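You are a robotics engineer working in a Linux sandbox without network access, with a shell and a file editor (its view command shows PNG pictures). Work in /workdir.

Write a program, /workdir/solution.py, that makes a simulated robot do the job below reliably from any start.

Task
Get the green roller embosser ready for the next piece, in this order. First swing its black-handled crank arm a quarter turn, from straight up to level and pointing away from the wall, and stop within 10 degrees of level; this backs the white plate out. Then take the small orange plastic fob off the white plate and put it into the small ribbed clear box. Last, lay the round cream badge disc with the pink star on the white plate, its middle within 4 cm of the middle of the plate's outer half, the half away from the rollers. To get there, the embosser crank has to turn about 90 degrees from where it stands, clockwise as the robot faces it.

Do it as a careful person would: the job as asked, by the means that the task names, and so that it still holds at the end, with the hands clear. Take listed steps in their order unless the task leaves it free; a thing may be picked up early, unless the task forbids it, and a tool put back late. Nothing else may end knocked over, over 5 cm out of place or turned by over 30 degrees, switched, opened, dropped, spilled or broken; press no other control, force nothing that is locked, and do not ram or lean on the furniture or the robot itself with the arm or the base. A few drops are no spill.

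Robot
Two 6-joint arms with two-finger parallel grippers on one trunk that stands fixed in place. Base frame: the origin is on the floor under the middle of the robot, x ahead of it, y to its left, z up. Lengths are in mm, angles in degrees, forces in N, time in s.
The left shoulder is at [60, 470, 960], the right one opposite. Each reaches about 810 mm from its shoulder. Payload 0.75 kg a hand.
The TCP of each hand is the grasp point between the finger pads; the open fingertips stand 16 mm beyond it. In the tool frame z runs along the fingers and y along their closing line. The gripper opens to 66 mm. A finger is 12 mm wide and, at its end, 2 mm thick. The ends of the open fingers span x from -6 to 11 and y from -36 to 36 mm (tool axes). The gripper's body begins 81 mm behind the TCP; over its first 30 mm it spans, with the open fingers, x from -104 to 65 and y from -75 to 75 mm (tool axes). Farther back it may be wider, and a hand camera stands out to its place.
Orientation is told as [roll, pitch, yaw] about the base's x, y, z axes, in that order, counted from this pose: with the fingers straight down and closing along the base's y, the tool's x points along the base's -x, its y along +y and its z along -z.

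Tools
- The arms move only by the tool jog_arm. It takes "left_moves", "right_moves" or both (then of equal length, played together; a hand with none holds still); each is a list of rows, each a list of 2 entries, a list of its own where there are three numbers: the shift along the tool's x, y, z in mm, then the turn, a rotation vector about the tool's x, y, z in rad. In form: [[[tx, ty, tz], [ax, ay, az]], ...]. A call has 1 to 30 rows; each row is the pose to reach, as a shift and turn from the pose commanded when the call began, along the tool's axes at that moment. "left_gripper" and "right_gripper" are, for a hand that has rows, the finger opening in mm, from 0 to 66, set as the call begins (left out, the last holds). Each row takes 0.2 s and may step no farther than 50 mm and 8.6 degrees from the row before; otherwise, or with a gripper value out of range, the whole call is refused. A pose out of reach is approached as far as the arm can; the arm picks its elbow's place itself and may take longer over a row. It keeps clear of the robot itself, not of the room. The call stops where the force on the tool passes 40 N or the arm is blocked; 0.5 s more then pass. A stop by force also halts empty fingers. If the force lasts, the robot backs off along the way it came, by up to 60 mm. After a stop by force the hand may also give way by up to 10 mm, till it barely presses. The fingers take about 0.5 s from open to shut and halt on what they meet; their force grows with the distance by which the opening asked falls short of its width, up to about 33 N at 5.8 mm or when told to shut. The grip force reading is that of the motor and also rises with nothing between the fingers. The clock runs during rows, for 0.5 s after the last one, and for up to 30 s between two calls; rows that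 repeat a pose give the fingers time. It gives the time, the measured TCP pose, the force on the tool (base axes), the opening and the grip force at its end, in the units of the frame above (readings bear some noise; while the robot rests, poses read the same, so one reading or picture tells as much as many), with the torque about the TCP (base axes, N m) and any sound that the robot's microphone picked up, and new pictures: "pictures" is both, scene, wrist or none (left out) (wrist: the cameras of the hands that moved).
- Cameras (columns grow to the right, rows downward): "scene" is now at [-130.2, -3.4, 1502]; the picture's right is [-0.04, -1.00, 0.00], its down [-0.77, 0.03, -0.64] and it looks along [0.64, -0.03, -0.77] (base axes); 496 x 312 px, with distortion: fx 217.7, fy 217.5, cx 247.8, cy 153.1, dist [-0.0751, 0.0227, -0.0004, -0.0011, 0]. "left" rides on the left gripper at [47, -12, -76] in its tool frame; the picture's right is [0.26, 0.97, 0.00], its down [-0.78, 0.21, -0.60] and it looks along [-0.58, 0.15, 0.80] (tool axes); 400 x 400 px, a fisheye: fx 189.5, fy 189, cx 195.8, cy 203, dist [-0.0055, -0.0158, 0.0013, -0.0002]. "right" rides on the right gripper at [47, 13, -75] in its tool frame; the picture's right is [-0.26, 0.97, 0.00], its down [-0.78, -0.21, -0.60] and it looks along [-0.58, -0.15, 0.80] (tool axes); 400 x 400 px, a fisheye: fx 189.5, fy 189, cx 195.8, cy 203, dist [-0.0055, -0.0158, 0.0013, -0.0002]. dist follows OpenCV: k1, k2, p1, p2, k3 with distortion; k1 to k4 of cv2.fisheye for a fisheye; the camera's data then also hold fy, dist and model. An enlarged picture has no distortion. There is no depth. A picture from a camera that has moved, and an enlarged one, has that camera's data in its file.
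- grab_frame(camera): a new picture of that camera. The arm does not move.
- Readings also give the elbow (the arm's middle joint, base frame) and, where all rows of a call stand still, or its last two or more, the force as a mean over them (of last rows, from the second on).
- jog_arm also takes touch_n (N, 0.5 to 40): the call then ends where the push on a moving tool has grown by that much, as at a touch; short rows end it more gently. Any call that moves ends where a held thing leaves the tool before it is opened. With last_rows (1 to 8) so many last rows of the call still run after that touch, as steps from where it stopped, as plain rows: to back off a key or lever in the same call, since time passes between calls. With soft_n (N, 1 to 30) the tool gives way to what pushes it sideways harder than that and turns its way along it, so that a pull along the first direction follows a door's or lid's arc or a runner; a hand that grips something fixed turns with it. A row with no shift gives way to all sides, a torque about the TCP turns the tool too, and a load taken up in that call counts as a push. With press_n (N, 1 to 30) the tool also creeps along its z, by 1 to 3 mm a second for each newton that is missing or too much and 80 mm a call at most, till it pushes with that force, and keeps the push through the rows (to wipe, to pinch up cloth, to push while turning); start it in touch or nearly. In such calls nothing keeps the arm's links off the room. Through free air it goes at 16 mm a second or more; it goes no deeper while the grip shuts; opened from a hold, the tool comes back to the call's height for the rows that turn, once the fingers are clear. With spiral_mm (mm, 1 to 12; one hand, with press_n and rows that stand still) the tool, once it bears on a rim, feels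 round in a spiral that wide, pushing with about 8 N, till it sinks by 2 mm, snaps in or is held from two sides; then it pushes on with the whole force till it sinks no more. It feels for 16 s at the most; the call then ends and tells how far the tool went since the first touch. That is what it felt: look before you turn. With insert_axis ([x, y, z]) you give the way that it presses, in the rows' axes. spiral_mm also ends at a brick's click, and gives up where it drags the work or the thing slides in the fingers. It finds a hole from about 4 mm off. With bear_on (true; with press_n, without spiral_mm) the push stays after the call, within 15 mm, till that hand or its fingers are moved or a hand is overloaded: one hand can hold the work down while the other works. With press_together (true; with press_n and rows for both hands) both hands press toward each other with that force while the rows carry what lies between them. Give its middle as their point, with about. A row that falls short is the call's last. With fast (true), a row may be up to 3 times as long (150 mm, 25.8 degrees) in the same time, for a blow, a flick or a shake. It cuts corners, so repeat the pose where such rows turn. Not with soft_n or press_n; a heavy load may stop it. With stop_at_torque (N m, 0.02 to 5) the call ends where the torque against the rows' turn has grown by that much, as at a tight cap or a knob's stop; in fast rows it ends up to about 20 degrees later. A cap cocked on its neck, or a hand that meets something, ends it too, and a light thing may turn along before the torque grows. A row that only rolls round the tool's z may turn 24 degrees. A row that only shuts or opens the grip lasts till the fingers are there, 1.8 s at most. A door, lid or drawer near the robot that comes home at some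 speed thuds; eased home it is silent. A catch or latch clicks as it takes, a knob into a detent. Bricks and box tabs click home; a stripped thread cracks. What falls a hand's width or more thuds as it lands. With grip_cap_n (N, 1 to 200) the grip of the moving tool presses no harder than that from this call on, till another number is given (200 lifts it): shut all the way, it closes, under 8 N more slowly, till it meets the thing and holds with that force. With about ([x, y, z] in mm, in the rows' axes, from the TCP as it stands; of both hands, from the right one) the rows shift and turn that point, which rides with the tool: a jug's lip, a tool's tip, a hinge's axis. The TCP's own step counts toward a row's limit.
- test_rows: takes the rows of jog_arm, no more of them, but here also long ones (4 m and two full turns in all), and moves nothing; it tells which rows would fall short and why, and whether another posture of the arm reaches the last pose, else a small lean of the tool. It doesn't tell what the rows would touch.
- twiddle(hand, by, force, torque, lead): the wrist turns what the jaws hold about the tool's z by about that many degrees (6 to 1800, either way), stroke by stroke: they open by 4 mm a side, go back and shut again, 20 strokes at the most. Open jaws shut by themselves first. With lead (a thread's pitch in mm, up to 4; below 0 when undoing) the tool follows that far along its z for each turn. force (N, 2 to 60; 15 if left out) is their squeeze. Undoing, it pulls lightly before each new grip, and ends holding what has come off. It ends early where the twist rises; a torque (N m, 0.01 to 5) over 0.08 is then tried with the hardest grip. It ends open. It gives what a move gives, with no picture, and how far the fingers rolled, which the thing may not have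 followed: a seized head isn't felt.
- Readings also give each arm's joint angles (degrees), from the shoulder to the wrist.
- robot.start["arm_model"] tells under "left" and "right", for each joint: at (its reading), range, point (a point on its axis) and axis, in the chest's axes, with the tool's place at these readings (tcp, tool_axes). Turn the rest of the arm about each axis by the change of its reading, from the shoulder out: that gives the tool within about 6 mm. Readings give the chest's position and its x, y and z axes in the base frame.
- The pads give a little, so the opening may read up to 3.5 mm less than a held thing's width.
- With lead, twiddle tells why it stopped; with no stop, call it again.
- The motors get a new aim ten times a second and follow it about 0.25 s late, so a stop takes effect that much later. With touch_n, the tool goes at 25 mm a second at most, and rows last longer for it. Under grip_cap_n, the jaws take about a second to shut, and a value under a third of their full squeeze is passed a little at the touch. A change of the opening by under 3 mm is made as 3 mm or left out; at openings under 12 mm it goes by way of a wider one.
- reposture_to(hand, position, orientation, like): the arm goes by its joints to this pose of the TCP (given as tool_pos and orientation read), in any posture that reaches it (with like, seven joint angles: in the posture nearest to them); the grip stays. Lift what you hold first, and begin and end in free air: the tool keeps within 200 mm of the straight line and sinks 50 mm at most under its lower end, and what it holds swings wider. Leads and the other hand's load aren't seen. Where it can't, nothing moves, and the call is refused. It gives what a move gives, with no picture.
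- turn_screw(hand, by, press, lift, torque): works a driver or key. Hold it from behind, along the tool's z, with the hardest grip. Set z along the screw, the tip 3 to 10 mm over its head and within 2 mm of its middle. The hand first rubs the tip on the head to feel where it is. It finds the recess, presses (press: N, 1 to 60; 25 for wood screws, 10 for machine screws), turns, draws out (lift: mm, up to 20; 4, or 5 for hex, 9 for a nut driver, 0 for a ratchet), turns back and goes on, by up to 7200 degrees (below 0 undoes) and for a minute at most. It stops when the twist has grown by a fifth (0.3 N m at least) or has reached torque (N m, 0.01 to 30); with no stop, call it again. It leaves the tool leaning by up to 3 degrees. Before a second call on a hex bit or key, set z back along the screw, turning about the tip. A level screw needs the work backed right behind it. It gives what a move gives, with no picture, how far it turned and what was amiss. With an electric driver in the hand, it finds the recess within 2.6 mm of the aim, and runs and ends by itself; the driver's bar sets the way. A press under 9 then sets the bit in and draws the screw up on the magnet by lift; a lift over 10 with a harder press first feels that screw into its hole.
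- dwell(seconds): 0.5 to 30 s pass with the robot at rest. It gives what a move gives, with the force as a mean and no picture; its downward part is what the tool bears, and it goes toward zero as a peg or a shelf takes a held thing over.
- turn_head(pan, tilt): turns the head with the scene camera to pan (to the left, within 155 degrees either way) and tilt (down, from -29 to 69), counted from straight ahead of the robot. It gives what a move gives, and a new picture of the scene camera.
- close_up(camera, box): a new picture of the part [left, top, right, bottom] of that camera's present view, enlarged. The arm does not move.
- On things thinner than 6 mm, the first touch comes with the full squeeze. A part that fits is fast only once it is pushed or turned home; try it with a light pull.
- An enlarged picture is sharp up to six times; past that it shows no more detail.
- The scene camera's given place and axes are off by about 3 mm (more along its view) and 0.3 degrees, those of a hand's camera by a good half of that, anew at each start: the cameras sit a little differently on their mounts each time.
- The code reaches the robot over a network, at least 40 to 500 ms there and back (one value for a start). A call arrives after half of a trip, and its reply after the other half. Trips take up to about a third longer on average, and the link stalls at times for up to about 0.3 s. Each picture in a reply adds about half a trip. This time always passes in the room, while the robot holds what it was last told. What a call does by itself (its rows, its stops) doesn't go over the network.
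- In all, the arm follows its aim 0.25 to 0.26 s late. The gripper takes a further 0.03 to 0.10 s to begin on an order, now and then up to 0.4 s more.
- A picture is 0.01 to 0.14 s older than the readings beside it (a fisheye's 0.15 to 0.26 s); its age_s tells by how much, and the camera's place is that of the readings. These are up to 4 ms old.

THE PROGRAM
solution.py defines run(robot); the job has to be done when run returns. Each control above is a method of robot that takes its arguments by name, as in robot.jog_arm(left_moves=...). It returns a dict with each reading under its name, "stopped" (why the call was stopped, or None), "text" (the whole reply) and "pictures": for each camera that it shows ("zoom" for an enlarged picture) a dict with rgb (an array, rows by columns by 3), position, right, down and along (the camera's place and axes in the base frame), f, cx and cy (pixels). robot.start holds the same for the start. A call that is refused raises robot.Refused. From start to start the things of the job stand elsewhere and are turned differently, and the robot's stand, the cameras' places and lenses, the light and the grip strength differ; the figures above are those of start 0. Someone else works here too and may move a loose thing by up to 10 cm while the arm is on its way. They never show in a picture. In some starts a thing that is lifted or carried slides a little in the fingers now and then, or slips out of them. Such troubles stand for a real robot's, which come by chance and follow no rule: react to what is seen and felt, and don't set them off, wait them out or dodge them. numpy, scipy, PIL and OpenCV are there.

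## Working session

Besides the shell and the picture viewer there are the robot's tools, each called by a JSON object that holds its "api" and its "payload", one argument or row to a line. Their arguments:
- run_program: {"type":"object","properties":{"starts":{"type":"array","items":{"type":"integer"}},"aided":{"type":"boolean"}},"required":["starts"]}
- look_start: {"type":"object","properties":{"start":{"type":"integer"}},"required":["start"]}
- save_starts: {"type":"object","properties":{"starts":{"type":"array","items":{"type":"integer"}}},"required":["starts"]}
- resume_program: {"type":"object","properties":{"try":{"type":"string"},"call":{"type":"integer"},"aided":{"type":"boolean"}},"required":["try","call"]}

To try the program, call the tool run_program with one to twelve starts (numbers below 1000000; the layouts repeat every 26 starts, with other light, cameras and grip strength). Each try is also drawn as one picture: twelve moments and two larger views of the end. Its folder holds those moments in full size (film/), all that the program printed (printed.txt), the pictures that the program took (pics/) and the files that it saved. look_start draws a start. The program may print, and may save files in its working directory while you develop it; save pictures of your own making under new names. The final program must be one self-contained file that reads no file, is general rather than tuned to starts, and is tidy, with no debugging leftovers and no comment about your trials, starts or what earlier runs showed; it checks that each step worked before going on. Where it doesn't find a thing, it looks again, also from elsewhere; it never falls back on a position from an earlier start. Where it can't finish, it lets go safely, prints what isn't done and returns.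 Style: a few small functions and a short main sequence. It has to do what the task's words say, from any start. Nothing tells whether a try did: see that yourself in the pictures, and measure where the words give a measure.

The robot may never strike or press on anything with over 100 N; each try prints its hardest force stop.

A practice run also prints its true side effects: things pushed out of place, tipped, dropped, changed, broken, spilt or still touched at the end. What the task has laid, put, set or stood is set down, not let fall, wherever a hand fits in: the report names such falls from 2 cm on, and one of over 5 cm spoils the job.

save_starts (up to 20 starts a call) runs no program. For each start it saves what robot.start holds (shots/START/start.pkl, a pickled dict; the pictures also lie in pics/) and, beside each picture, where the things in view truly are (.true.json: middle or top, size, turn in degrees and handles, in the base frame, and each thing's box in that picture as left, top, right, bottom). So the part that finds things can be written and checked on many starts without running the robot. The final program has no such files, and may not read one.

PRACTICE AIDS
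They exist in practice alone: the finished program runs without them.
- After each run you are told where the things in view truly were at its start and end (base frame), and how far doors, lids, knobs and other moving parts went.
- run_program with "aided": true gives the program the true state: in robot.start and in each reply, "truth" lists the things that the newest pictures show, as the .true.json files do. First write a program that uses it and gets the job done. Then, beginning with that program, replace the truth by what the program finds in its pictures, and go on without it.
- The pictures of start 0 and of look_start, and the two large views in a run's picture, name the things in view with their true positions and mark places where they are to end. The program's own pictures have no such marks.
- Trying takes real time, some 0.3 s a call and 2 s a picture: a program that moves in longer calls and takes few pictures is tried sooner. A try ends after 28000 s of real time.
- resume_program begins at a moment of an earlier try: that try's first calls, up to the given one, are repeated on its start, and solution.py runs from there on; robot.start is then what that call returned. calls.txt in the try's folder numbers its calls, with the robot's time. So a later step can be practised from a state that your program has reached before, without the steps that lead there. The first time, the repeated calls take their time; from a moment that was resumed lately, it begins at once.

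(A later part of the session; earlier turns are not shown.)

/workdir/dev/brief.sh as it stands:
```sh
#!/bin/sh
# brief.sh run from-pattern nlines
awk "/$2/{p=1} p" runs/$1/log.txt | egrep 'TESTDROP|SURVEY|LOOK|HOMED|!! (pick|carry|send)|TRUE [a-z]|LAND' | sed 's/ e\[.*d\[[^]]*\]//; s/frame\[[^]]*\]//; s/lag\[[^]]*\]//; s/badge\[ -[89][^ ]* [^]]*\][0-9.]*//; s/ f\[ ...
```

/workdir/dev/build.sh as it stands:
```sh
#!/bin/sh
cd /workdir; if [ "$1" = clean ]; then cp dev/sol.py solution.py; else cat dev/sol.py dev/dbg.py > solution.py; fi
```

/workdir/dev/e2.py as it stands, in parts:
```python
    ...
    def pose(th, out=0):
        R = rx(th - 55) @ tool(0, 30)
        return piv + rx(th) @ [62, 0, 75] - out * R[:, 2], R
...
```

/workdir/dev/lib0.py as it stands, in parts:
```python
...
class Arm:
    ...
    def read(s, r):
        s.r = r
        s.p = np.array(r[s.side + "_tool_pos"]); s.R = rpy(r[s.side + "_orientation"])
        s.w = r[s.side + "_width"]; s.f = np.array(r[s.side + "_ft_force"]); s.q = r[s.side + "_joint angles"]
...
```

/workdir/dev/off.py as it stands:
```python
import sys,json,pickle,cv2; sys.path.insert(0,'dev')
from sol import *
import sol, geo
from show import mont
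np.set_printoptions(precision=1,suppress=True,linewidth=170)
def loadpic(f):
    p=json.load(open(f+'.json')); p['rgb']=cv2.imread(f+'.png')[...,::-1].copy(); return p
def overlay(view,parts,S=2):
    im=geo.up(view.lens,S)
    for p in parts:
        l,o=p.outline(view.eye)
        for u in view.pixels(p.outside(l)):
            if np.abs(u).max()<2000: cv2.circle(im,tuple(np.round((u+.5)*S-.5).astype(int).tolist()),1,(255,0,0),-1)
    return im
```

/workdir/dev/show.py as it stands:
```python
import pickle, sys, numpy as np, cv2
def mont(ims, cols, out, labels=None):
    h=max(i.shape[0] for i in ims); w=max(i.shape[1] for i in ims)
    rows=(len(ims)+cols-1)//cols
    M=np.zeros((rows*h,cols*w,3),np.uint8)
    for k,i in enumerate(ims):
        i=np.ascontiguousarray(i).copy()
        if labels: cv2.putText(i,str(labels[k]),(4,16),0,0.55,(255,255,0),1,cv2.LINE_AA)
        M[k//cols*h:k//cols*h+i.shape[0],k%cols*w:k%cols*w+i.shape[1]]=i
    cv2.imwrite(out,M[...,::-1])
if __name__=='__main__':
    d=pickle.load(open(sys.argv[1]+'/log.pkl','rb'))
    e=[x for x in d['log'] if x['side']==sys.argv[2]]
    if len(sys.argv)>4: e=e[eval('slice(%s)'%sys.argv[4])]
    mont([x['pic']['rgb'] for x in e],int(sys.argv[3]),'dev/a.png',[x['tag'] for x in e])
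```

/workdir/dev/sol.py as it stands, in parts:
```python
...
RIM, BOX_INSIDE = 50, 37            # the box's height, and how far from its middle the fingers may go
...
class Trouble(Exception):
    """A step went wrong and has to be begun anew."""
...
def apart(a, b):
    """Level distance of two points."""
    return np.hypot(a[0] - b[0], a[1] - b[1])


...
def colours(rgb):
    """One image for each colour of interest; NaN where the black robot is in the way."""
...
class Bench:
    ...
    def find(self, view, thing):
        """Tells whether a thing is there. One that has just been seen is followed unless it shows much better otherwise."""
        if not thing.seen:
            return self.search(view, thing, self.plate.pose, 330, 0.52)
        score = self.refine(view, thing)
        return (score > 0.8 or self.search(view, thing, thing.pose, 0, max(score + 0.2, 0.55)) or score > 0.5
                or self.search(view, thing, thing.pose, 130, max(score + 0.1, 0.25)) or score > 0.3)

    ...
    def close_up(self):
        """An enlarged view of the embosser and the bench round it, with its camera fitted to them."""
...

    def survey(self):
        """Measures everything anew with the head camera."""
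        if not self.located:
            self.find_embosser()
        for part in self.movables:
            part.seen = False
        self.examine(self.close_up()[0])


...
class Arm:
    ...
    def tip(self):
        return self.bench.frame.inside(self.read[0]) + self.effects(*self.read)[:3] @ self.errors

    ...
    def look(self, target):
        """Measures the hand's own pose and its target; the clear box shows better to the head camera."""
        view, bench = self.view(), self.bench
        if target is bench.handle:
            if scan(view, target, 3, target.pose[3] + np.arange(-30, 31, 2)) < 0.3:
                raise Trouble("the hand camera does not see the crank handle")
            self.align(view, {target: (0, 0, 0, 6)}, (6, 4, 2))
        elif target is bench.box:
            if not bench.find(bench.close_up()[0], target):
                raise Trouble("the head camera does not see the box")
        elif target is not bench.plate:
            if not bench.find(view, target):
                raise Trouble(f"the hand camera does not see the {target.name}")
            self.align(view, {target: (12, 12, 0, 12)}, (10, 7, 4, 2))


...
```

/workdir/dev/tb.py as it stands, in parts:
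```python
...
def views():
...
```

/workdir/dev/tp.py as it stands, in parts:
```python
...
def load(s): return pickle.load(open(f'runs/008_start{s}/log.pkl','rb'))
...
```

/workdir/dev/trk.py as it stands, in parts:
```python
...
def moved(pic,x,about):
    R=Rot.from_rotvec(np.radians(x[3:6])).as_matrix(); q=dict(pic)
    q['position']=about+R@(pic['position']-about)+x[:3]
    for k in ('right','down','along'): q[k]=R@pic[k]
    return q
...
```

```bash
cd /workdir; sh dev/brief.sh 019_start43 PICK 40; grep -n '!!' runs/019_start43/log.txt
```

```text
 #41 LOOK fob[ 0.1 -131.9 31. -0.1] sc0.98 tip[ 0.7 -127.9 103.4]
 #43 LOOK fob[ -0.1 -132. 31. 0.2] sc0.88 tip[ 1.8 -134.7 70.2]
 #45 LOOK fob[ 0.6 -132.1 31. -0.1] sc0.83 tip[ -0.2 -133.1 44.7]
 HOMED fob cost 27.6 lean 5 heading -90 tip[ 0.6 -132.1 31.5]
LAND
 #49 LOOK fob[ 0.7 -132.2 31. 0.4] sc0.79 tip[ 1.4 -131.2 34.4]
 #66 LOOK box[ 73. -274.5 0. 0.6] sc0.58 tip[ 67.3 -275.7 62.9]
 #69 LOOK box[ 73.2 -274.4 0. 0.8] sc0.45 tip[ 71.4 -277.9 33.5]
 #72 LOOK box[ 67.9 -273.1 0. 3.9] sc0.32 tip[ 69.1 -273.2 20.9]
LAND
#98 SURVEY crank 88.2 plate -81.9 fob[ -2.6 -131.9 31. -0.2]0.99 box[ 71.1 -274.2 0. 0.7]0.88 
 #102 LOOK fob[ -2.5 -131.9 31. -0.1] sc0.98 tip[ -0.1 -131.7 106. ]
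 #104 LOOK fob[ -2.6 -132. 31. -0.3] sc0.86 tip[ -0.1 -131.7 65.6]
 #106 LOOK fob[ -2.3 -132.1 31. 0. ] sc0.83 tip[ -1.6 -132. 48.6]
 HOMED fob cost 28.8 lean 5 heading -90 tip[ -2.3 -132.1 31.5]
LAND
 #109 LOOK fob[ -2.1 -132.3 31. -0.4] sc0.81 tip[ -3.9 -131.6 33.1]
 #126 LOOK box[ 73.4 -274.5 0. 0.7] sc0.60 tip[ 67.4 -275.7 62. ]
 #129 LOOK box[ 73.2 -274.3 0. 1.2] sc0.43 tip[ 71.3 -276.5 31.9]
 HOMED box cost -0.7 lean 5 heading 1 tip[ 70.2 -274.3 14. ]
#136 SURVEY crank 88.2 plate -81.9 fob[ 75.5 -272.1 0. 92. ]0.88 box[ 70.3 -272.8 0. -0.8]0.89 
 #138 LOOK sc0.94 tip[ -94.5 -267.9 69.2]
 #140 LOOK sc0.93 tip[ -89.5 -272.6 40.1]
 #142 LOOK sc0.93 tip[ -92. -269.3 13.5]
 #144 LOOK sc0.93 tip[ -93.4 -267.4 11.7]
 HOMED badge cost 55.2 lean -0 heading -60 tip[ -93.8 -268.6 0. ]
LAND
 #150 LOOK sc0.85 tip[ -93.9 -268.7 -1. ]
 #160 LOOK plate[ 0. -81.1 0. 0. ] sc0.40 tip[ 1.6 -131.3 40.5]
 #162 LOOK plate[ 0. -80.9 0. 0. ] sc0.41 tip[ -0. -129.8 40.1]
 HOMED plate cost 0.2 lean -0 heading -45 tip[ 0. -130.9 31. ]
LAND
#173 SURVEY crank 88.2 plate -81.9 fob[ 75.5 -272.1 0. 92.4]0.88 box[ 70.4 -273. 0. -0.5]0.89 badge[ 2.8 -131.7 31. -1. ]0.96 
74:!! look the head camera does not see the box
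75:!! home_in the head camera does not see the box
```

```bash
cd /workdir/dev && python3 - <<'E'
s=open('sol.py').read()
def rep(a,b):
    global s
    assert s.count(a)==1,(a,s.count(a))
    s=s.replace(a,b)
rep('''            if not bench.find(bench.close_up()[0], target):
                raise Trouble("the head camera does not see the box")
''','''            if self.tip[2] > RIM:
                bench.follow_box()
''')
rep('''    def survey(self):
''','''    def follow_box(self):
        """Looks whether the box, now partly hidden by a hand, has been moved."""
        before = self.box.pose.copy()
        if not self.find(self.close_up()[0], self.box):
            raise Trouble("the head camera does not see the box")
        if apart(self.box.pose, before) < 6:
            self.box.pose = before

    def survey(self):
''')
open('sol.py','w').write(s)
E
cd /workdir; sh dev/build.sh; for s in 40 41 42 44 45 46 47 48 49 50 51; do echo "$s: $(grep 'LOOK box' runs/019_start$s/log.txt | sed 's/ e\[.*//; s/.*LOOK box//; s/  */ /g' | tr '\n' '|')"; done
```

```text
40: [ 71.1 -274.6 0. -0.2] sc0.61 tip[ 71. -272.6 60.4]|[ 69.8 -274. 0. 1. ] sc0.57 tip[ 72.2 -273.2 34.4]|[ 71.3 -275.2 0. -1.6] sc0.41 tip[ 69. -270.7 22.2]|
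41: [ 71.3 -275.3 0. -1. ] sc0.63 tip[ 71.4 -272.1 60.8]|[ 71.4 -275.2 0. -0.4] sc0.61 tip[ 72.7 -275.4 34.9]|[ 70.9 -274.8 0. 0.4] sc0.56 tip[ 70. -273.1 24.5]|
42: [ 71.5 -274.5 0. 0.2] sc0.56 tip[ 72.1 -270.2 61.9]|[ 71.6 -274.4 0. 0.2] sc0.55 tip[ 73. -274.5 33.2]|[ 71.9 -274.3 0. 0.5] sc0.46 tip[ 69.9 -270.5 20.4]|
44: [ 72.3 -274.8 0. -0.5] sc0.60 tip[ 71.7 -271.4 59.7]|[ 72.4 -274.7 0. -0.4] sc0.61 tip[ 73.8 -274.9 34.2]|[ 72.5 -275.1 0. -0.7] sc0.46 tip[ 70.6 -271.3 21.3]|
45: [ 70.5 -275.2 0. -0.6] sc0.55 tip[ 71.2 -270.9 57.6]|[ 71. -275. 0. 0.2] sc0.57 tip[ 71.1 -273.7 34.1]|
46: [ 71.3 -274. 0. 1.2] sc0.49 tip[ 69.2 -273.3 60.1]|[ 71.4 -274.2 0. 1.3] sc0.43 tip[ 72.2 -274.5 32.8]|[ 71.6 -274.8 0. 0.6] sc0.31 tip[ 68.8 -269.4 17.3]|[ 71.3 -274.6 0. 1. ] sc0.34 tip[ 70.4 -269.9 27.3]|
47: [ 71.3 -274.2 0. 1.1] sc0.69 tip[ 71.1 -274.8 68.1]|[ 71.4 -274.1 0. 1.1] sc0.63 tip[ 74.4 -277.1 48.2]|
48: [ 72.3 -274.3 0. 1. ] sc0.64 tip[ 70.4 -272.5 59.2]|[ 72.8 -274.5 0. 0.8] sc0.61 tip[ 72.5 -275.7 32.8]|[ 72.8 -274.4 0. 1.2] sc0.56 tip[ 72.2 -271.7 26.1]|
49: [ 71.3 -273.5 0. 1. ] sc0.67 tip[ 70.9 -276.4 68.7]|[ 71.3 -273.5 0. 1. ] sc0.61 tip[ 74.2 -274.6 52.8]|[ 71.4 -273.5 0. 1. ] sc0.52 tip[ 71.4 -276.9 30.3]|
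50: [ 71. -273.8 0. 1.3] sc0.69 tip[ 69.5 -275.5 68.8]|[ 70.6 -273.6 0. 1.1] sc0.62 tip[ 74. -274.6 52.5]|[ 71. -273.6 0. 0.9] sc0.51 tip[ 71.7 -277.9 29.6]|
51: [ 71. -274.6 0. 0.5] sc0.61 tip[ 69.9 -271.4 60.4]|[ 71.6 -274.7 0. 0.5] sc0.58 tip[ 71.7 -273.7 32. ]|
```

View /workdir/runs/019_start45/film.png

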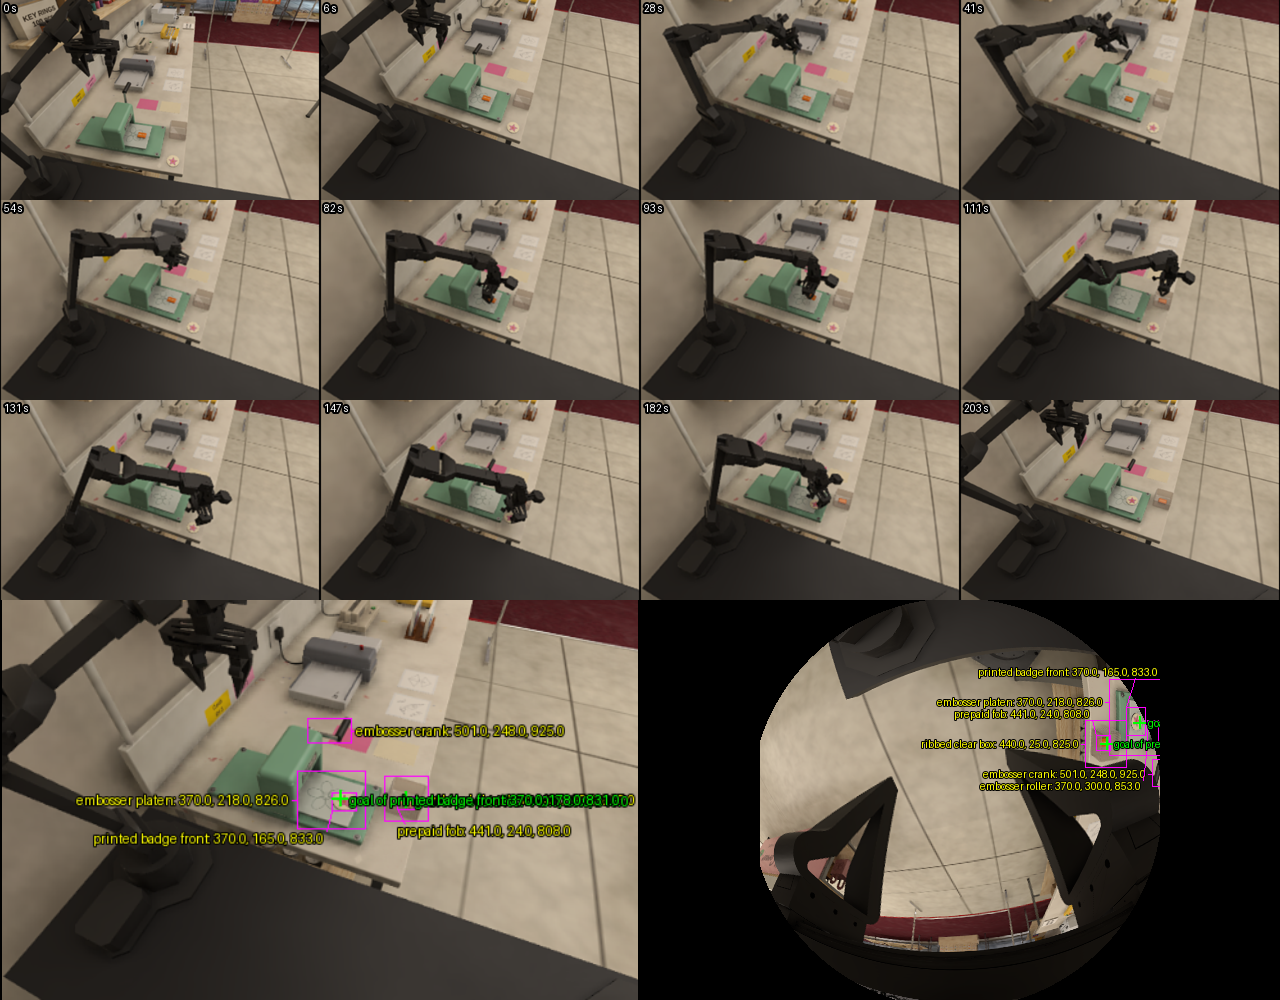

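{"api": "run_program", "payload": {
  "starts": [52,53,54,55,56,57,58,59,60,61,62,63]
}}

```text
start 52: the program ran to its end; ended at 188 s after 109 calls; force stops 0; side effects: none; picture: runs/020_start52/film.png
truly, at the start (base frame, mm): embosser crank middle [501.0, 250.0, 977.0], turned to 180.0 degrees (shut 0.0, open 720.0); prepaid fob middle [370.0, 145.0, 835.0], turned -90.0 degrees; ribbed clear box middle [440.0, -25.0, 825.0], turned -90.0 degrees; printed badge front middle [280.0, -20.0, 802.0], turned -90.0 degrees; embosser platen top top [370.0, 195.0, 831.0], turned 0.0 degrees; embosser roller middle [370.0, 250.0, 853.0], turned to 143.2 degrees (shut 0.0, open 360.0); embosser platen middle [370.0, 195.0, 826.0], slid to 55.0 (shut 0.0, open 220.0); glitter shaker middle [510.0, 584.0, 1278.0], turned 8.0 degrees
truly, at the end (base frame, mm): embosser crank middle [501.0, 198.0, 928.0], turned to 92.9 degrees (shut 0.0, open 720.0); prepaid fob middle [454.0, -35.0, 808.0], turned -44.0 degrees; ribbed clear box middle [441.0, -25.0, 825.0], turned -90.0 degrees; printed badge front middle [370.0, 118.0, 833.0], turned -73.0 degrees; embosser platen top top [370.0, 168.0, 831.0], turned 0.0 degrees; embosser roller middle [370.0, 250.0, 853.0], turned to 74.0 degrees (shut 0.0, open 360.0); glitter shaker middle [598.0, 584.0, 1278.0], turned 3.0 degrees; embosser platen middle [370.0, 168.0, 826.0], slid to 28.4 (shut 0.0, open 220.0); taped case of key rings middle [570.0, 655.0, 1310.0], turned 0.0 degrees
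truly, parts that move: embosser crank turns from 0 (shut) to 720 (open) degrees: 180 at the start, 92.9 to 180.8 on the way, 92.9 at the end; embosser roller turns from 0 (shut) to 360 (open) degrees: 143.2 at the start, 74 to 143.9 on the way, 74 at the end; embosser platen slides from 0 (shut) to 220 (open) mm: 55 at the start, 28.4 to 55.2 on the way, 28.4 at the end
All done.

start 53: the program ran to its end; ended at 180 s after 108 calls; force stops 0; side effects: none; picture: runs/020_start53/film.png
truly, at the start (base frame, mm): embosser crank middle [501.0, 250.0, 977.0], turned to 180.0 degrees (shut 0.0, open 720.0); prepaid fob middle [370.0, 145.0, 835.0], turned -90.0 degrees; ribbed clear box middle [440.0, -25.0, 825.0], turned -90.0 degrees; printed badge front middle [280.0, -20.0, 802.0], turned -90.0 degrees; embosser platen top top [370.0, 195.0, 831.0], turned 0.0 degrees; embosser platen middle [370.0, 195.0, 826.0], slid to 55.0 (shut 0.0, open 220.0); glitter shaker middle [510.0, 584.0, 1278.0], turned 8.0 degrees
truly, at the end (base frame, mm): embosser crank middle [501.0, 198.0, 927.0], turned to 92.2 degrees (shut 0.0, open 720.0); prepaid fob middle [439.0, -23.0, 808.0], turned -88.0 degrees; ribbed clear box middle [440.0, -25.0, 825.0], turned -90.0 degrees; printed badge front middle [372.0, 118.0, 833.0], turned -70.0 degrees; embosser platen top top [370.0, 168.0, 831.0], turned 0.0 degrees; embosser roller middle [370.0, 250.0, 853.0], turned to 73.3 degrees (shut 0.0, open 360.0); glitter shaker middle [598.0, 584.0, 1278.0], turned 3.0 degrees; embosser platen middle [370.0, 168.0, 826.0], slid to 28.2 (shut 0.0, open 220.0); taped case of key rings middle [570.0, 655.0, 1310.0], turned 0.0 degrees; glitter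 shaker middle [641.0, 584.0, 1278.0], turned 13.0 degrees
truly, parts that move: embosser crank turns from 0 (shut) to 720 (open) degrees: 180 at the start, 92.2 to 180 on the way, 92.2 at the end; embosser platen slides from 0 (shut) to 220 (open) mm: 55 at the start, 28.2 to 55 on the way, 28.2 at the end; embosser roller turns from 0 (shut) to 360 (open) degrees: 73.4 at the start, 73.3 to 73.4 on the way, 73.3 at the end
All done.

start 54: the program ran to its end; ended at 177 s after 110 calls; force stops 0; side effects: none; picture: runs/020_start54/film.png
truly, at the start (base frame, mm): embosser crank middle [501.0, 350.0, 977.0], turned to 180.0 degrees (shut 0.0, open 720.0); prepaid fob middle [370.0, 245.0, 835.0], turned -90.0 degrees; ribbed clear box middle [440.0, 75.0, 825.0], turned -90.0 degrees; printed badge front middle [280.0, 80.0, 802.0], turned -90.0 degrees; embosser platen top top [370.0, 295.0, 831.0], turned 0.0 degrees; embosser platen middle [370.0, 295.0, 826.0], slid to 55.0 (shut 0.0, open 220.0)
truly, at the end (base frame, mm): embosser crank middle [501.0, 298.0, 926.0], turned to 90.8 degrees (shut 0.0, open 720.0); prepaid fob middle [439.0, 78.0, 808.0], turned -89.0 degrees; ribbed clear box middle [440.0, 75.0, 825.0], turned -90.0 degrees; printed badge front middle [371.0, 217.0, 833.0], turned -72.0 degrees; embosser platen top top [370.0, 268.0, 831.0], turned 0.0 degrees; embosser roller middle [370.0, 350.0, 853.0], turned to 72.2 degrees (shut 0.0, open 360.0); embosser platen middle [370.0, 268.0, 826.0], slid to 27.7 (shut 0.0, open 220.0); glitter shaker middle [510.0, 684.0, 1278.0], turned 8.0 degrees; glitter shaker middle [553.0, 684.0, 1278.0], turned 0.0 degrees
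truly, parts that move: embosser crank turns from 0 (shut) to 720 (open) degrees: 180 at the start, 90.8 to 181.3 on the way, 90.8 at the end; embosser platen slides from 0 (shut) to 220 (open) mm: 55 at the start, 27.7 to 55.4 on the way, 27.7 at the end; embosser roller turns from 0 (shut) to 360 (open) degrees: 72.3 at the start, 72.2 to 72.3 on the way, 72.2 at the end
All done.

start 55: the program ran to its end; ended at 197 s after 109 calls; force stops 0; side effects: none; picture: runs/020_start55/film.png
truly, at the start (base frame, mm): embosser crank middle [501.0, 200.0, 977.0], turned to 180.0 degrees (shut 0.0, open 720.0); prepaid fob middle [370.0, 95.0, 835.0], turned -90.0 degrees; ribbed clear box middle [440.0, -75.0, 825.0], turned -90.0 degrees; printed badge front middle [280.0, -70.0, 802.0], turned -90.0 degrees; embosser platen top top [370.0, 145.0, 831.0], turned 0.0 degrees; glitter shaker middle [510.0, 534.0, 1278.0], turned 8.0 degrees; glitter shaker middle [553.0, 534.0, 1278.0], turned 0.0 degrees; glitter shaker middle [598.0, 534.0, 1278.0], turned 3.0 degrees; taped case of key rings middle [570.0, 605.0, 1310.0], turned 0.0 degrees; glitter shaker middle [641.0, 534.0, 1278.0], turned 13.0 degrees; embosser roller middle [370.0, 200.0, 853.0], turned to 143.2 degrees (shut 0.0, open 360.0); glitter shaker middle [699.0, 532.0, 1278.0], turned 12.0 degrees
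truly, at the end (base frame, mm): embosser crank middle [501.0, 148.0, 925.0], turned to 90.5 degrees (shut 0.0, open 720.0); prepaid fob middle [440.0, -74.0, 808.0], turned -90.0 degrees; ribbed clear box middle [440.0, -75.0, 825.0], turned -90.0 degrees; printed badge front middle [371.0, 69.0, 833.0], turned -102.0 degrees; embosser platen top top [370.0, 118.0, 831.0], turned 0.0 degrees; glitter shaker middle [510.0, 534.0, 1278.0], turned 8.0 degrees; glitter shaker middle [553.0, 534.0, 1278.0], turned 0.0 degrees; embosser roller middle [370.0, 200.0, 853.0], turned to 72.0 degrees (shut 0.0, open 360.0); glitter shaker middle [598.0, 534.0, 1278.0], turned 3.0 degrees; embosser platen middle [370.0, 118.0, 826.0], slid to 27.7 (shut 0.0, open 220.0)
truly, parts that move: embosser crank turns from 0 (shut) to 720 (open) degrees: 180 at the start, 90.5 to 180 on the way, 90.5 at the end; embosser roller turns from 0 (shut) to 360 (open) degrees: 143.2 at the start, 72 to 143.2 on the way, 72 at the end; embosser platen slides from 0 (shut) to 220 (open) mm: 55 at the start, 27.7 to 55 on the way, 27.7 at the end
All done.

start 56: the program ran to its end; ended at 181 s after 111 calls; force stops 0; side effects: none; picture: runs/020_start56/film.png
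truly, at the start (base frame, mm): embosser crank middle [501.0, 200.0, 977.0], turned to 180.0 degrees (shut 0.0, open 720.0); prepaid fob middle [370.0, 95.0, 835.0], turned -90.0 degrees; ribbed clear box middle [440.0, -75.0, 825.0], turned -90.0 degrees; printed badge front middle [280.0, -70.0, 802.0], turned -90.0 degrees; embosser platen top top [370.0, 145.0, 831.0], turned 0.0 degrees; glitter shaker middle [598.0, 534.0, 1278.0], turned 3.0 degrees; taped case of key rings middle [570.0, 605.0, 1310.0], turned 0.0 degrees; embosser roller middle [370.0, 200.0, 853.0], turned to 143.2 degrees (shut 0.0, open 360.0)
truly, at the end (base frame, mm): embosser crank middle [501.0, 148.0, 925.0], turned to 89.5 degrees (shut 0.0, open 720.0); prepaid fob middle [439.0, -75.0, 808.0], turned -91.0 degrees; ribbed clear box middle [440.0, -75.0, 825.0], turned -90.0 degrees; printed badge front middle [370.0, 70.0, 833.0], turned -90.0 degrees; embosser platen top top [370.0, 117.0, 831.0], turned 0.0 degrees; embosser roller middle [370.0, 200.0, 853.0], turned to 71.2 degrees (shut 0.0, open 360.0); embosser platen middle [370.0, 117.0, 826.0], slid to 27.3 (shut 0.0, open 220.0)
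truly, parts that move: embosser crank turns from 0 (shut) to 720 (open) degrees: 180 at the start, 89.5 to 181.1 on the way, 89.5 at the end; embosser roller turns from 0 (shut) to 360 (open) degrees: 143.2 at the start, 71.2 to 144.1 on the way, 71.2 at the end; embosser platen slides from 0 (shut) to 220 (open) mm: 55 at the start, 27.3 to 55.3 on the way, 27.3 at the end
All done.

start 57: the program ran to its end; ended at 185 s after 114 calls; force stops 0; side effects: none; picture: runs/020_start57/film.png
truly, at the start (base frame, mm): embosser crank middle [501.0, 350.0, 977.0], turned to 180.0 degrees (shut 0.0, open 720.0); prepaid fob middle [370.0, 245.0, 835.0], turned -90.0 degrees; ribbed clear box middle [440.0, 75.0, 825.0], turned -90.0 degrees; printed badge front middle [280.0, 80.0, 802.0], turned -90.0 degrees; embosser platen top top [370.0, 295.0, 831.0], turned 0.0 degrees; embosser platen middle [370.0, 295.0, 826.0], slid to 55.0 (shut 0.0, open 220.0)
truly, at the end (base frame, mm): embosser crank middle [501.0, 298.0, 926.0], turned to 91.0 degrees (shut 0.0, open 720.0); prepaid fob middle [439.0, 78.0, 808.0], turned -90.0 degrees; ribbed clear box middle [440.0, 75.0, 825.0], turned -90.0 degrees; printed badge front middle [372.0, 218.0, 833.0], turned -71.0 degrees; embosser platen top top [370.0, 268.0, 831.0], turned 0.0 degrees; embosser roller middle [370.0, 350.0, 853.0], turned to 72.4 degrees (shut 0.0, open 360.0); embosser platen middle [370.0, 268.0, 826.0], slid to 27.8 (shut 0.0, open 220.0)
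truly, parts that move: embosser crank turns from 0 (shut) to 720 (open) degrees: 180 at the start, 91 to 181 on the way, 91 at the end; embosser platen slides from 0 (shut) to 220 (open) mm: 55 at the start, 27.8 to 55.3 on the way, 27.8 at the end; embosser roller turns from 0 (shut) to 360 (open) degrees: 72.4 at the start, 72.4 to 72.4 on the way, 72.4 at the end
All done.

start 58: the program ran to its end; ended at 394 s after 193 calls; force stops 0; side effects: none; picture: runs/020_start58/film.png
truly, at the start (base frame, mm): embosser crank middle [501.0, 200.0, 977.0], turned to 180.0 degrees (shut 0.0, open 720.0); prepaid fob middle [370.0, 95.0, 835.0], turned -90.0 degrees; ribbed clear box middle [440.0, -75.0, 825.0], turned -90.0 degrees; printed badge front middle [280.0, -70.0, 802.0], turned -90.0 degrees; embosser platen top top [370.0, 145.0, 831.0], turned 0.0 degrees; glitter shaker middle [510.0, 534.0, 1278.0], turned 8.0 degrees; glitter shaker middle [553.0, 534.0, 1278.0], turned 0.0 degrees; glitter shaker middle [598.0, 534.0, 1278.0], turned 3.0 degrees; taped case of key rings middle [570.0, 605.0, 1310.0], turned 0.0 degrees; glitter shaker middle [641.0, 534.0, 1278.0], turned 13.0 degrees; embosser roller middle [370.0, 200.0, 853.0], turned to 143.2 degrees (shut 0.0, open 360.0); glitter shaker middle [699.0, 532.0, 1278.0], turned 12.0 degrees
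truly, at the end (base frame, mm): embosser crank middle [501.0, 148.0, 926.0], turned to 91.1 degrees (shut 0.0, open 720.0); prepaid fob middle [443.0, -75.0, 808.0], turned -178.0 degrees; ribbed clear box middle [440.0, -75.0, 825.0], turned -90.0 degrees; printed badge front middle [371.0, 68.0, 833.0], turned -91.0 degrees; embosser platen top top [370.0, 118.0, 831.0], turned 0.0 degrees; embosser roller middle [370.0, 200.0, 853.0], turned to 72.5 degrees (shut 0.0, open 360.0); embosser platen middle [370.0, 118.0, 826.0], slid to 27.8 (shut 0.0, open 220.0)
truly, parts that move: embosser crank turns from 0 (shut) to 720 (open) degrees: 180 at the start, 91.1 to 180.2 on the way, 91.1 at the end; embosser roller turns from 0 (shut) to 360 (open) degrees: 143.2 at the start, 72.5 to 143.4 on the way, 72.5 at the end; embosser platen slides from 0 (shut) to 220 (open) mm: 55 at the start, 27.8 to 55.1 on the way, 27.8 at the end
Trouble: the hand camera does not see the badge
Trouble: the hand camera does not see the badge
Trouble: the hand camera does not see the badge
Trouble: the hand camera does not see the badge
Trouble: the hand camera does not see the badge
Trouble: the hand camera does not see the badge
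Trouble: the hand camera does not see the badge
All done.

start 59: the program ran to its end; ended at 224 s after 111 calls; force stops 0; side effects: none; picture: runs/020_start59/film.png
truly, at the start (base frame, mm): embosser crank middle [501.0, 250.0, 977.0], turned to 180.0 degrees (shut 0.0, open 720.0); prepaid fob middle [370.0, 145.0, 835.0], turned -90.0 degrees; ribbed clear box middle [440.0, -25.0, 825.0], turned -90.0 degrees; printed badge front middle [280.0, -20.0, 802.0], turned -90.0 degrees; embosser platen top top [370.0, 195.0, 831.0], turned 0.0 degrees; embosser platen middle [370.0, 195.0, 826.0], slid to 55.0 (shut 0.0, open 220.0); glitter shaker middle [510.0, 584.0, 1278.0], turned 8.0 degrees
truly, at the end (base frame, mm): embosser crank middle [501.0, 198.0, 928.0], turned to 92.8 degrees (shut 0.0, open 720.0); prepaid fob middle [436.0, -24.0, 808.0], turned -86.0 degrees; ribbed clear box middle [438.0, -24.0, 825.0], turned -89.0 degrees; printed badge front middle [371.0, 118.0, 833.0], turned -73.0 degrees; embosser platen top top [370.0, 168.0, 831.0], turned 0.0 degrees; embosser roller middle [370.0, 250.0, 853.0], turned to 73.9 degrees (shut 0.0, open 360.0); glitter shaker middle [553.0, 584.0, 1278.0], turned 0.0 degrees; glitter shaker middle [598.0, 584.0, 1278.0], turned 3.0 degrees; embosser platen middle [370.0, 168.0, 826.0], slid to 28.4 (shut 0.0, open 220.0); taped case of key rings middle [570.0, 655.0, 1310.0], turned 0.0 degrees; glitter shaker middle [641.0, 584.0, 1278.0], turned 13.0 degrees
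truly, parts that move: embosser crank turns from 0 (shut) to 720 (open) degrees: 180 at the start, 92.8 to 180.4 on the way, 92.8 at the end; embosser platen slides from 0 (shut) to 220 (open) mm: 55 at the start, 28.4 to 55.1 on the way, 28.4 at the end; embosser roller turns from 0 (shut) to 360 (open) degrees: 73.9 at the start, 73.9 to 73.9 on the way, 73.9 at the end
All done.

start 60: the program ran to its end; ended at 204 s after 123 calls; force stops 0; side effects: none; picture: runs/020_start60/film.png
truly, at the start (base frame, mm): embosser crank middle [551.0, 250.0, 977.0], turned to 180.0 degrees (shut 0.0, open 720.0); prepaid fob middle [420.0, 145.0, 835.0], turned -90.0 degrees; ribbed clear box middle [490.0, -25.0, 825.0], turned -90.0 degrees; printed badge front middle [330.0, -20.0, 802.0], turned -90.0 degrees; embosser platen top top [420.0, 195.0, 831.0], turned 0.0 degrees; embosser roller middle [420.0, 250.0, 853.0], turned to 143.2 degrees (shut 0.0, open 360.0); embosser platen middle [420.0, 195.0, 826.0], slid to 55.0 (shut 0.0, open 220.0)
truly, at the end (base frame, mm): embosser crank middle [551.0, 198.0, 925.0], turned to 90.5 degrees (shut 0.0, open 720.0); prepaid fob middle [502.0, -36.0, 808.0], turned -48.0 degrees; ribbed clear box middle [492.0, -23.0, 825.0], turned -88.0 degrees; printed badge front middle [421.0, 117.0, 833.0], turned -123.0 degrees; embosser platen top top [420.0, 168.0, 831.0], turned 0.0 degrees; embosser roller middle [420.0, 250.0, 853.0], turned to 72.0 degrees (shut 0.0, open 360.0); glitter shaker middle [603.0, 584.0, 1278.0], turned 0.0 degrees; embosser platen middle [420.0, 168.0, 826.0], slid to 27.7 (shut 0.0, open 220.0); glitter shaker middle [648.0, 584.0, 1278.0], turned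 3.0 degrees
truly, parts that move: embosser crank turns from 0 (shut) to 720 (open) degrees: 180 at the start, 90.5 to 180 on the way, 90.5 at the end; embosser roller turns from 0 (shut) to 360 (open) degrees: 143.2 at the start, 72 to 143.2 on the way, 72 at the end; embosser platen slides from 0 (shut) to 220 (open) mm: 55 at the start, 27.7 to 55 on the way, 27.7 at the end
All done.

start 61: the program ran to its end; ended at 184 s after 118 calls; force stops 0; side effects: none; picture: runs/020_start61/film.png
truly, at the start (base frame, mm): embosser crank middle [551.0, 300.0, 977.0], turned to 180.0 degrees (shut 0.0, open 720.0); prepaid fob middle [420.0, 195.0, 835.0], turned -90.0 degrees; ribbed clear box middle [490.0, 25.0, 825.0], turned -90.0 degrees; printed badge front middle [330.0, 30.0, 802.0], turned -90.0 degrees; embosser platen top top [420.0, 245.0, 831.0], turned 0.0 degrees; embosser platen middle [420.0, 245.0, 826.0], slid to 55.0 (shut 0.0, open 220.0)
truly, at the end (base frame, mm): embosser crank middle [551.0, 248.0, 927.0], turned to 92.7 degrees (shut 0.0, open 720.0); prepaid fob middle [501.0, 15.0, 808.0], turned -46.0 degrees; ribbed clear box middle [490.0, 25.0, 825.0], turned -90.0 degrees; printed badge front middle [421.0, 169.0, 833.0], turned -71.0 degrees; embosser platen top top [420.0, 218.0, 831.0], turned 0.0 degrees; embosser roller middle [420.0, 300.0, 853.0], turned to 73.8 degrees (shut 0.0, open 360.0); glitter shaker middle [560.0, 634.0, 1278.0], turned 8.0 degrees; embosser platen middle [420.0, 218.0, 826.0], slid to 28.3 (shut 0.0, open 220.0)
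truly, parts that move: embosser crank turns from 0 (shut) to 720 (open) degrees: 180 at the start, 92.7 to 180 on the way, 92.7 at the end; embosser platen slides from 0 (shut) to 220 (open) mm: 55 at the start, 28.3 to 55 on the way, 28.3 at the end; embosser roller turns from 0 (shut) to 360 (open) degrees: 73.9 at the start, 73.8 to 73.9 on the way, 73.8 at the end
All done.

start 62: the program ran to its end; ended at 199 s after 131 calls; force stops 0; side effects: none; picture: runs/020_start62/film.png
truly, at the start (base frame, mm): embosser crank middle [501.0, 200.0, 977.0], turned to 180.0 degrees (shut 0.0, open 720.0); prepaid fob middle [370.0, 95.0, 835.0], turned -90.0 degrees; ribbed clear box middle [440.0, -75.0, 825.0], turned -90.0 degrees; printed badge front middle [280.0, -70.0, 802.0], turned -90.0 degrees; embosser platen top top [370.0, 145.0, 831.0], turned 0.0 degrees; glitter shaker middle [510.0, 534.0, 1278.0], turned 8.0 degrees; glitter shaker middle [553.0, 534.0, 1278.0], turned 0.0 degrees; glitter shaker middle [598.0, 534.0, 1278.0], turned 3.0 degrees; taped case of key rings middle [570.0, 605.0, 1310.0], turned 0.0 degrees; glitter shaker middle [641.0, 534.0, 1278.0], turned 13.0 degrees; embosser roller middle [370.0, 200.0, 853.0], turned to 143.2 degrees (shut 0.0, open 360.0); glitter shaker middle [699.0, 532.0, 1278.0], turned 12.0 degrees
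truly, at the end (base frame, mm): embosser crank middle [501.0, 148.0, 926.0], turned to 91.2 degrees (shut 0.0, open 720.0); prepaid fob middle [443.0, -75.0, 808.0], turned -178.0 degrees; ribbed clear box middle [441.0, -74.0, 825.0], turned -90.0 degrees; printed badge front middle [374.0, 69.0, 833.0], turned -26.0 degrees; embosser platen top top [370.0, 118.0, 831.0], turned 0.0 degrees; embosser roller middle [370.0, 200.0, 853.0], turned to 72.6 degrees (shut 0.0, open 360.0); embosser platen middle [370.0, 118.0, 826.0], slid to 27.9 (shut 0.0, open 220.0)
truly, parts that move: embosser crank turns from 0 (shut) to 720 (open) degrees: 180 at the start, 91.2 to 180 on the way, 91.2 at the end; embosser roller turns from 0 (shut) to 360 (open) degrees: 143.2 at the start, 72.6 to 143.2 on the way, 72.6 at the end; embosser platen slides from 0 (shut) to 220 (open) mm: 55 at the start, 27.9 to 55 on the way, 27.9 at the end
All done.

start 63: the program ran to its end; ended at 205 s after 115 calls; force stops 0; side effects: none; picture: runs/020_start63/film.png
truly, at the start (base frame, mm): embosser crank middle [501.0, 200.0, 977.0], turned to 180.0 degrees (shut 0.0, open 720.0); prepaid fob middle [370.0, 95.0, 835.0], turned -90.0 degrees; ribbed clear box middle [440.0, -75.0, 825.0], turned -90.0 degrees; printed badge front middle [280.0, -70.0, 802.0], turned -90.0 degrees; embosser platen top top [370.0, 145.0, 831.0], turned 0.0 degrees; glitter shaker middle [510.0, 534.0, 1278.0], turned 8.0 degrees; glitter shaker middle [553.0, 534.0, 1278.0], turned 0.0 degrees; glitter shaker middle [598.0, 534.0, 1278.0], turned 3.0 degrees; taped case of key rings middle [570.0, 605.0, 1310.0], turned 0.0 degrees; embosser roller middle [370.0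, 200.0, 853.0], turned to 143.2 degrees (shut 0.0, open 360.0)
truly, at the end (base frame, mm): embosser crank middle [501.0, 148.0, 923.0], turned to 88.2 degrees (shut 0.0, open 720.0); prepaid fob middle [440.0, -74.0, 808.0], turned -92.0 degrees; ribbed clear box middle [439.0, -74.0, 825.0], turned -90.0 degrees; printed badge front middle [371.0, 67.0, 833.0], turned -90.0 degrees; embosser platen top top [370.0, 117.0, 831.0], turned 0.0 degrees; embosser roller middle [370.0, 200.0, 853.0], turned to 70.2 degrees (shut 0.0, open 360.0); embosser platen middle [370.0, 117.0, 826.0], slid to 27.0 (shut 0.0, open 220.0)
truly, parts that move: embosser crank turns from 0 (shut) to 720 (open) degrees: 180 at the start, 88.2 to 180.7 on the way, 88.2 at the end; embosser roller turns from 0 (shut) to 360 (open) degrees: 143.2 at the start, 70.2 to 143.8 on the way, 70.2 at the end; embosser platen slides from 0 (shut) to 220 (open) mm: 55 at the start, 27 to 55.2 on the way, 27 at the end
All done.
```

```bash
cd /workdir; grep -n 'SURVEY\|LOOK [bp]\|!! look\|OVERVIEW\|HOMED' runs/020_start58/log.txt | sed 's/frame\[[^]]*\]//; s/  */ /g' | cut -c1-230 | sed -n 4,34p; cat dev/vv.py; cat dev/crop.py; python3 - <<'E'
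import pickle
print([p['tag'] for p in pickle.load(open('/workdir/runs/020_start58/views.pkl','rb'))])
E
```

```text
40:OVERVIEW
49: HOMED fob cost 31.7 lean 20 heading 90 tip[ -0.5 -131.2 32.9]
70: #69 LOOK box[ 71.4 -274.4 0. 0.6] sc0.61 tip[ 70.1 -273.2 76.1] e[ 1.1 -9.3 2.1 -1. -0. 0.5] d[ 1.6 0.2 0.7 0.1 -0.1 -0.2]
72: #71 LOOK box[ 71.4 -274.4 0. 0.6] sc0.61 tip[ 71.5 -273.9 38.6] e[ 1.3 -9.7 2.1 -1. 0. 0.5] d[ 0.3 -0.3 -0.1 0. 0. -0. ]
74: #73 LOOK box[ 71.4 -274.4 0. 0.6] sc0.61 tip[ 69.8 -275.8 28.7] e[ 1.3 -10. 2. -1. 0. 0.5] d[ 0.1 -0.3 -0.1 0. 0. 0. ]
75: HOMED box cost 0.9 lean 5 heading 1 tip[ 68.4 -274.4 14. ]
87:#83 SURVEY crank 91.0 plate -82.3 fob[ 76.4 -275.7 0. 92.9]0.88 box[ 71.3 -273.7 0. 0.7]0.82 badge[ -90. -269.6 0. 1.4]0.85 
90: #85 LOOK badge[ -92. -270.3 0. 1.7] sc0.68 tip[ -86.7 -266.8 62.8] e[ 0.5 -7.1 4.1 0.5 0.9 2.5] d[ 0.6 -1.6 -1.3 0.2 -0.4 -0.1]
92: #87 LOOK badge[ -92.7 -270.4 0. 4.1] sc0.55 tip[ -90.3 -272.9 39.8] e[-0.3 -7. 3. 0.6 0.6 2.5] d[-0.8 0.1 -1.1 0.1 -0.4 -0. ]
94: #89 LOOK badge[ -93. -270.6 0. 5.5] sc0.85 tip[ -95. -270.7 16.4] e[-0.6 -6.9 2.2 0.7 0.4 2.5] d[-0.2 -0. -0.9 0.1 -0.2 0. ]
96: #91 LOOK badge[ -93.1 -270.6 0. 7.3] sc0.43 tip[ -95. -270.2 14.6] e[-0.9 -6.8 2. 0.8 0.3 2.5] d[-0.3 0.1 -0.2 0. -0.1 -0. ]
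98:!! look the hand camera does not see the badge
103:#96 SURVEY crank 91.1 plate -82.2 fob[ 76.7 -275.9 0. 93.6]0.88 box[ 71.4 -273.9 0. 1. ]0.84 badge[ -90. -269.7 0. 0.9]0.85 
104:OVERVIEW
108: #100 LOOK badge[-116.4 -241. 0. 2.6] sc0.28 tip[ -83.7 -265.4 64.1] e[ 0.3 -6.3 3.1 0.2 0.3 2.4] d[ 2.6 1.1 -0.3 -0. 0.3 -0.4]
110: #102 LOOK badge[-128.3 -240.7 0. -1.9] sc0.28 tip[-111.9 -235.7 46.5] e[ 1.8 -5.9 2.9 0.1 0.1 2.5] d[ 1.9 0.5 -0.1 -0.2 0. -0. ]
112:!! look the hand camera does not see the badge
117:#107 SURVEY crank 91.0 plate -82.3 fob[ 76.8 -275.7 0. 92.5]0.88 box[ 71.8 -273.8 0. 0.8]0.83 badge[ -89.9 -269.6 0. 0.6]0.85 
118:OVERVIEW
122: #111 LOOK badge[ -91.8 -269.7 0. 1.1] sc0.62 tip[ -86.3 -263.8 61.5] e[-0.9 -6. 2.6 0. 0.2 2.3] d[ 1.2 0.5 -1.8 0.1 0. -0.3]
124:!! look the hand camera does not see the badge
129:#116 SURVEY crank 91.1 plate -82.3 fob[ 76.3 -275.8 0. 93.6]0.86 box[ 71.6 -273.7 0. 0.5]0.82 badge[ -90. -269.5 0. 1.6]0.85 
130:OVERVIEW
134: #120 LOOK badge[ -91.4 -269.8 0. 1.3] sc0.33 tip[ -84.4 -263.4 62.3] e[-0.4 -6.1 3.1 -0. 0.3 2.4] d[ 1.8 0.6 -0.9 0. 0.2 -0.3]
136: #122 LOOK badge[-106.1 -231. 0. -1.3] sc0.26 tip[ -91.4 -273.5 41.7] e[-0.9 -6.5 3.2 0.1 0.3 2.5] d[-0.7 -0.4 0.1 0.1 -0.1 -0. ]
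138:!! look the hand camera does not see the badge
143:#127 SURVEY crank 91.1 plate -82.4 fob[ 76.6 -276. 0. 93.3]0.87 box[ 71.7 -273.7 0. 0.7]0.83 badge[ -89.9 -269.6 0. 1.6]0.85 
144:OVERVIEW
148: #131 LOOK badge[ -91.4 -269.7 0. 2.4] sc0.68 tip[ -84.6 -264.4 62.7] e[-0.4 -6.1 2.6 0.1 0.2 2.4] d[ 2.5 1.2 -1.4 0.1 0.3 -0.3]
150: #133 LOOK badge[ -92.1 -270. 0. 2. ] sc0.80 tip[ -91. -271.8 37.3] e[-0.7 -6.6 2. 0.3 0.2 2.4] d[-0.5 -0.3 -0.6 0.2 -0.1 -0. ]
152:!! look the hand camera does not see the badge
"""python3 dev/vv.py RUN cols call...  -> overlay of logged fitted views"""
import sys,pickle,numpy as np,cv2
from off import *
import sol
from show import mont
P=pickle.load(open(sys.argv[1]+'/views.pkl','rb')); ims=[];lab=[]
for p in P:
    if p['tag'].split()[0] in sys.argv[3:]:
        v=sol.View(p["pic"]); v.eye,v.axes=p['eye'],p['axes']; b=sol.Bench(None)
        for k,q in p['poses'].items(): getattr(b,k).pose=q
        for k,q in p.get('tilts',{}).items(): getattr(b,k).tilt=q
        ims.append(overlay(v,[sol.BASE,sol.HOUSING,b.plate,b.handle,b.fob,b.box,b.badge])); lab.append(p['tag'])
mont(ims,int(sys.argv[2]),'dev/a.png',lab)
"""crop.py thing run:call ... -> crops round the thing with overlay"""
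import sys,pickle,numpy as np,cv2
from off import *
ims=[];lab=[]
for a in sys.argv[2:]:
    run,call=a.split(':'); P=pickle.load(open('runs/'+run+'/views.pkl','rb'))
    for p in P:
        if p['tag'].split()[0] in call.split(','):
            v=sol.View(p["pic"]); v.eye,v.axes=p['eye'],p['axes']; b=sol.Bench(None)
            for k,q in p['poses'].items(): getattr(b,k).pose=q
            for k,q in p.get('tilts',{}).items(): getattr(b,k).tilt=q
            b.fob.corners=p.get('shape',b.fob.corners); t=getattr(b,sys.argv[1]); c=t.pose[:3]
            tr=[x for x in p['truth'] or [] if x['name'][:3]=={'fob':'pre','badge':'pri','box':'rib'}[sys.argv[1]]]
            cr=[x for x in p['truth'] or [] if x['name']=='embosser crank']
            if tr and cr: c=np.array(tr[0]['centre'])-np.array(cr[0]['pivot'])+[90,0,125]
            u=v.pixels(c); r=max(np.abs(v.pixels(c+50*np.eye(3))-u).max(),15); S=160/r
            M=np.array([[S,0,160-S*u[0]],[0,S,160-S*u[1]]]); im=cv2.warpAffine(np.asarray(p['pic']['rgb']),M,(320,320),flags=cv2.INTER_CUBIC)
            l,o=t.outline(v.eye)
            for w in v.pixels(t.outside(l)): cv2.circle(im,tuple(np.clip(np.round(M@np.r_[w,1]),-999,999).astype(int).tolist()),1,(0,0,255),-1)
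            ims.append(im); lab.append(run[-2:]+' '+p['tag'])
mont(ims,4,'dev/a.png',lab)
['6 survey', '8 view', '10 crank handle', '12 crank handle', '14 crank handle', '19 view', '21 view', '24 crank handle', '26 crank handle', '28 crank handle', '30 crank handle', '35 view', '38 crank handle', '41 survey', '43 view', '45 fob', '47 fob', '49 fob', '52 fob', '69 box', '69 survey', '71 box', '71 survey', '73 box', '73 survey', '83 survey', '85 badge', '87 badge', '89 badge', '91 badge', '93 view', '96 survey', '98 view', '100 badge', '102 badge', '104 view', '107 survey', '109 view', '111 badge', '113 view', '116 survey', '118 view', '120 badge', '122 badge', '124 view', '127 survey', '129 view', '131 badge', '133 badge', '135 view', '138 survey', '140 view', '142 badge', '144 view', '147 survey', '149 view', '151 view', '154 survey', '156 view', '158 badge', '160 badge', '162 badge', '164 badge', '166 badge', '168 badge', '172 badge', '182 plate', '184 plate', '193 survey']
```

```bash
cd /workdir; python3 - <<'E'
import sys; sys.path.insert(0,'dev')
from off import *
P=pickle.load(open('runs/020_start58/views.pkl','rb')); ims=[];lab=[]
for p in P:
    if p['tag'].split()[0] in ('85','91','93','100','113','151'):
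        rgb=np.asarray(p['pic']['rgb']); c=colours(rgb)
        cr=np.clip(np.nan_to_num(c['cream'])*2,0,255).astype(np.uint8)
        ims+= [rgb, np.dstack([cr]*3)]; lab+=[p['tag'],'cream']
mont(ims,4,'dev/a.png',lab)
E
```

```text
(no output)
```

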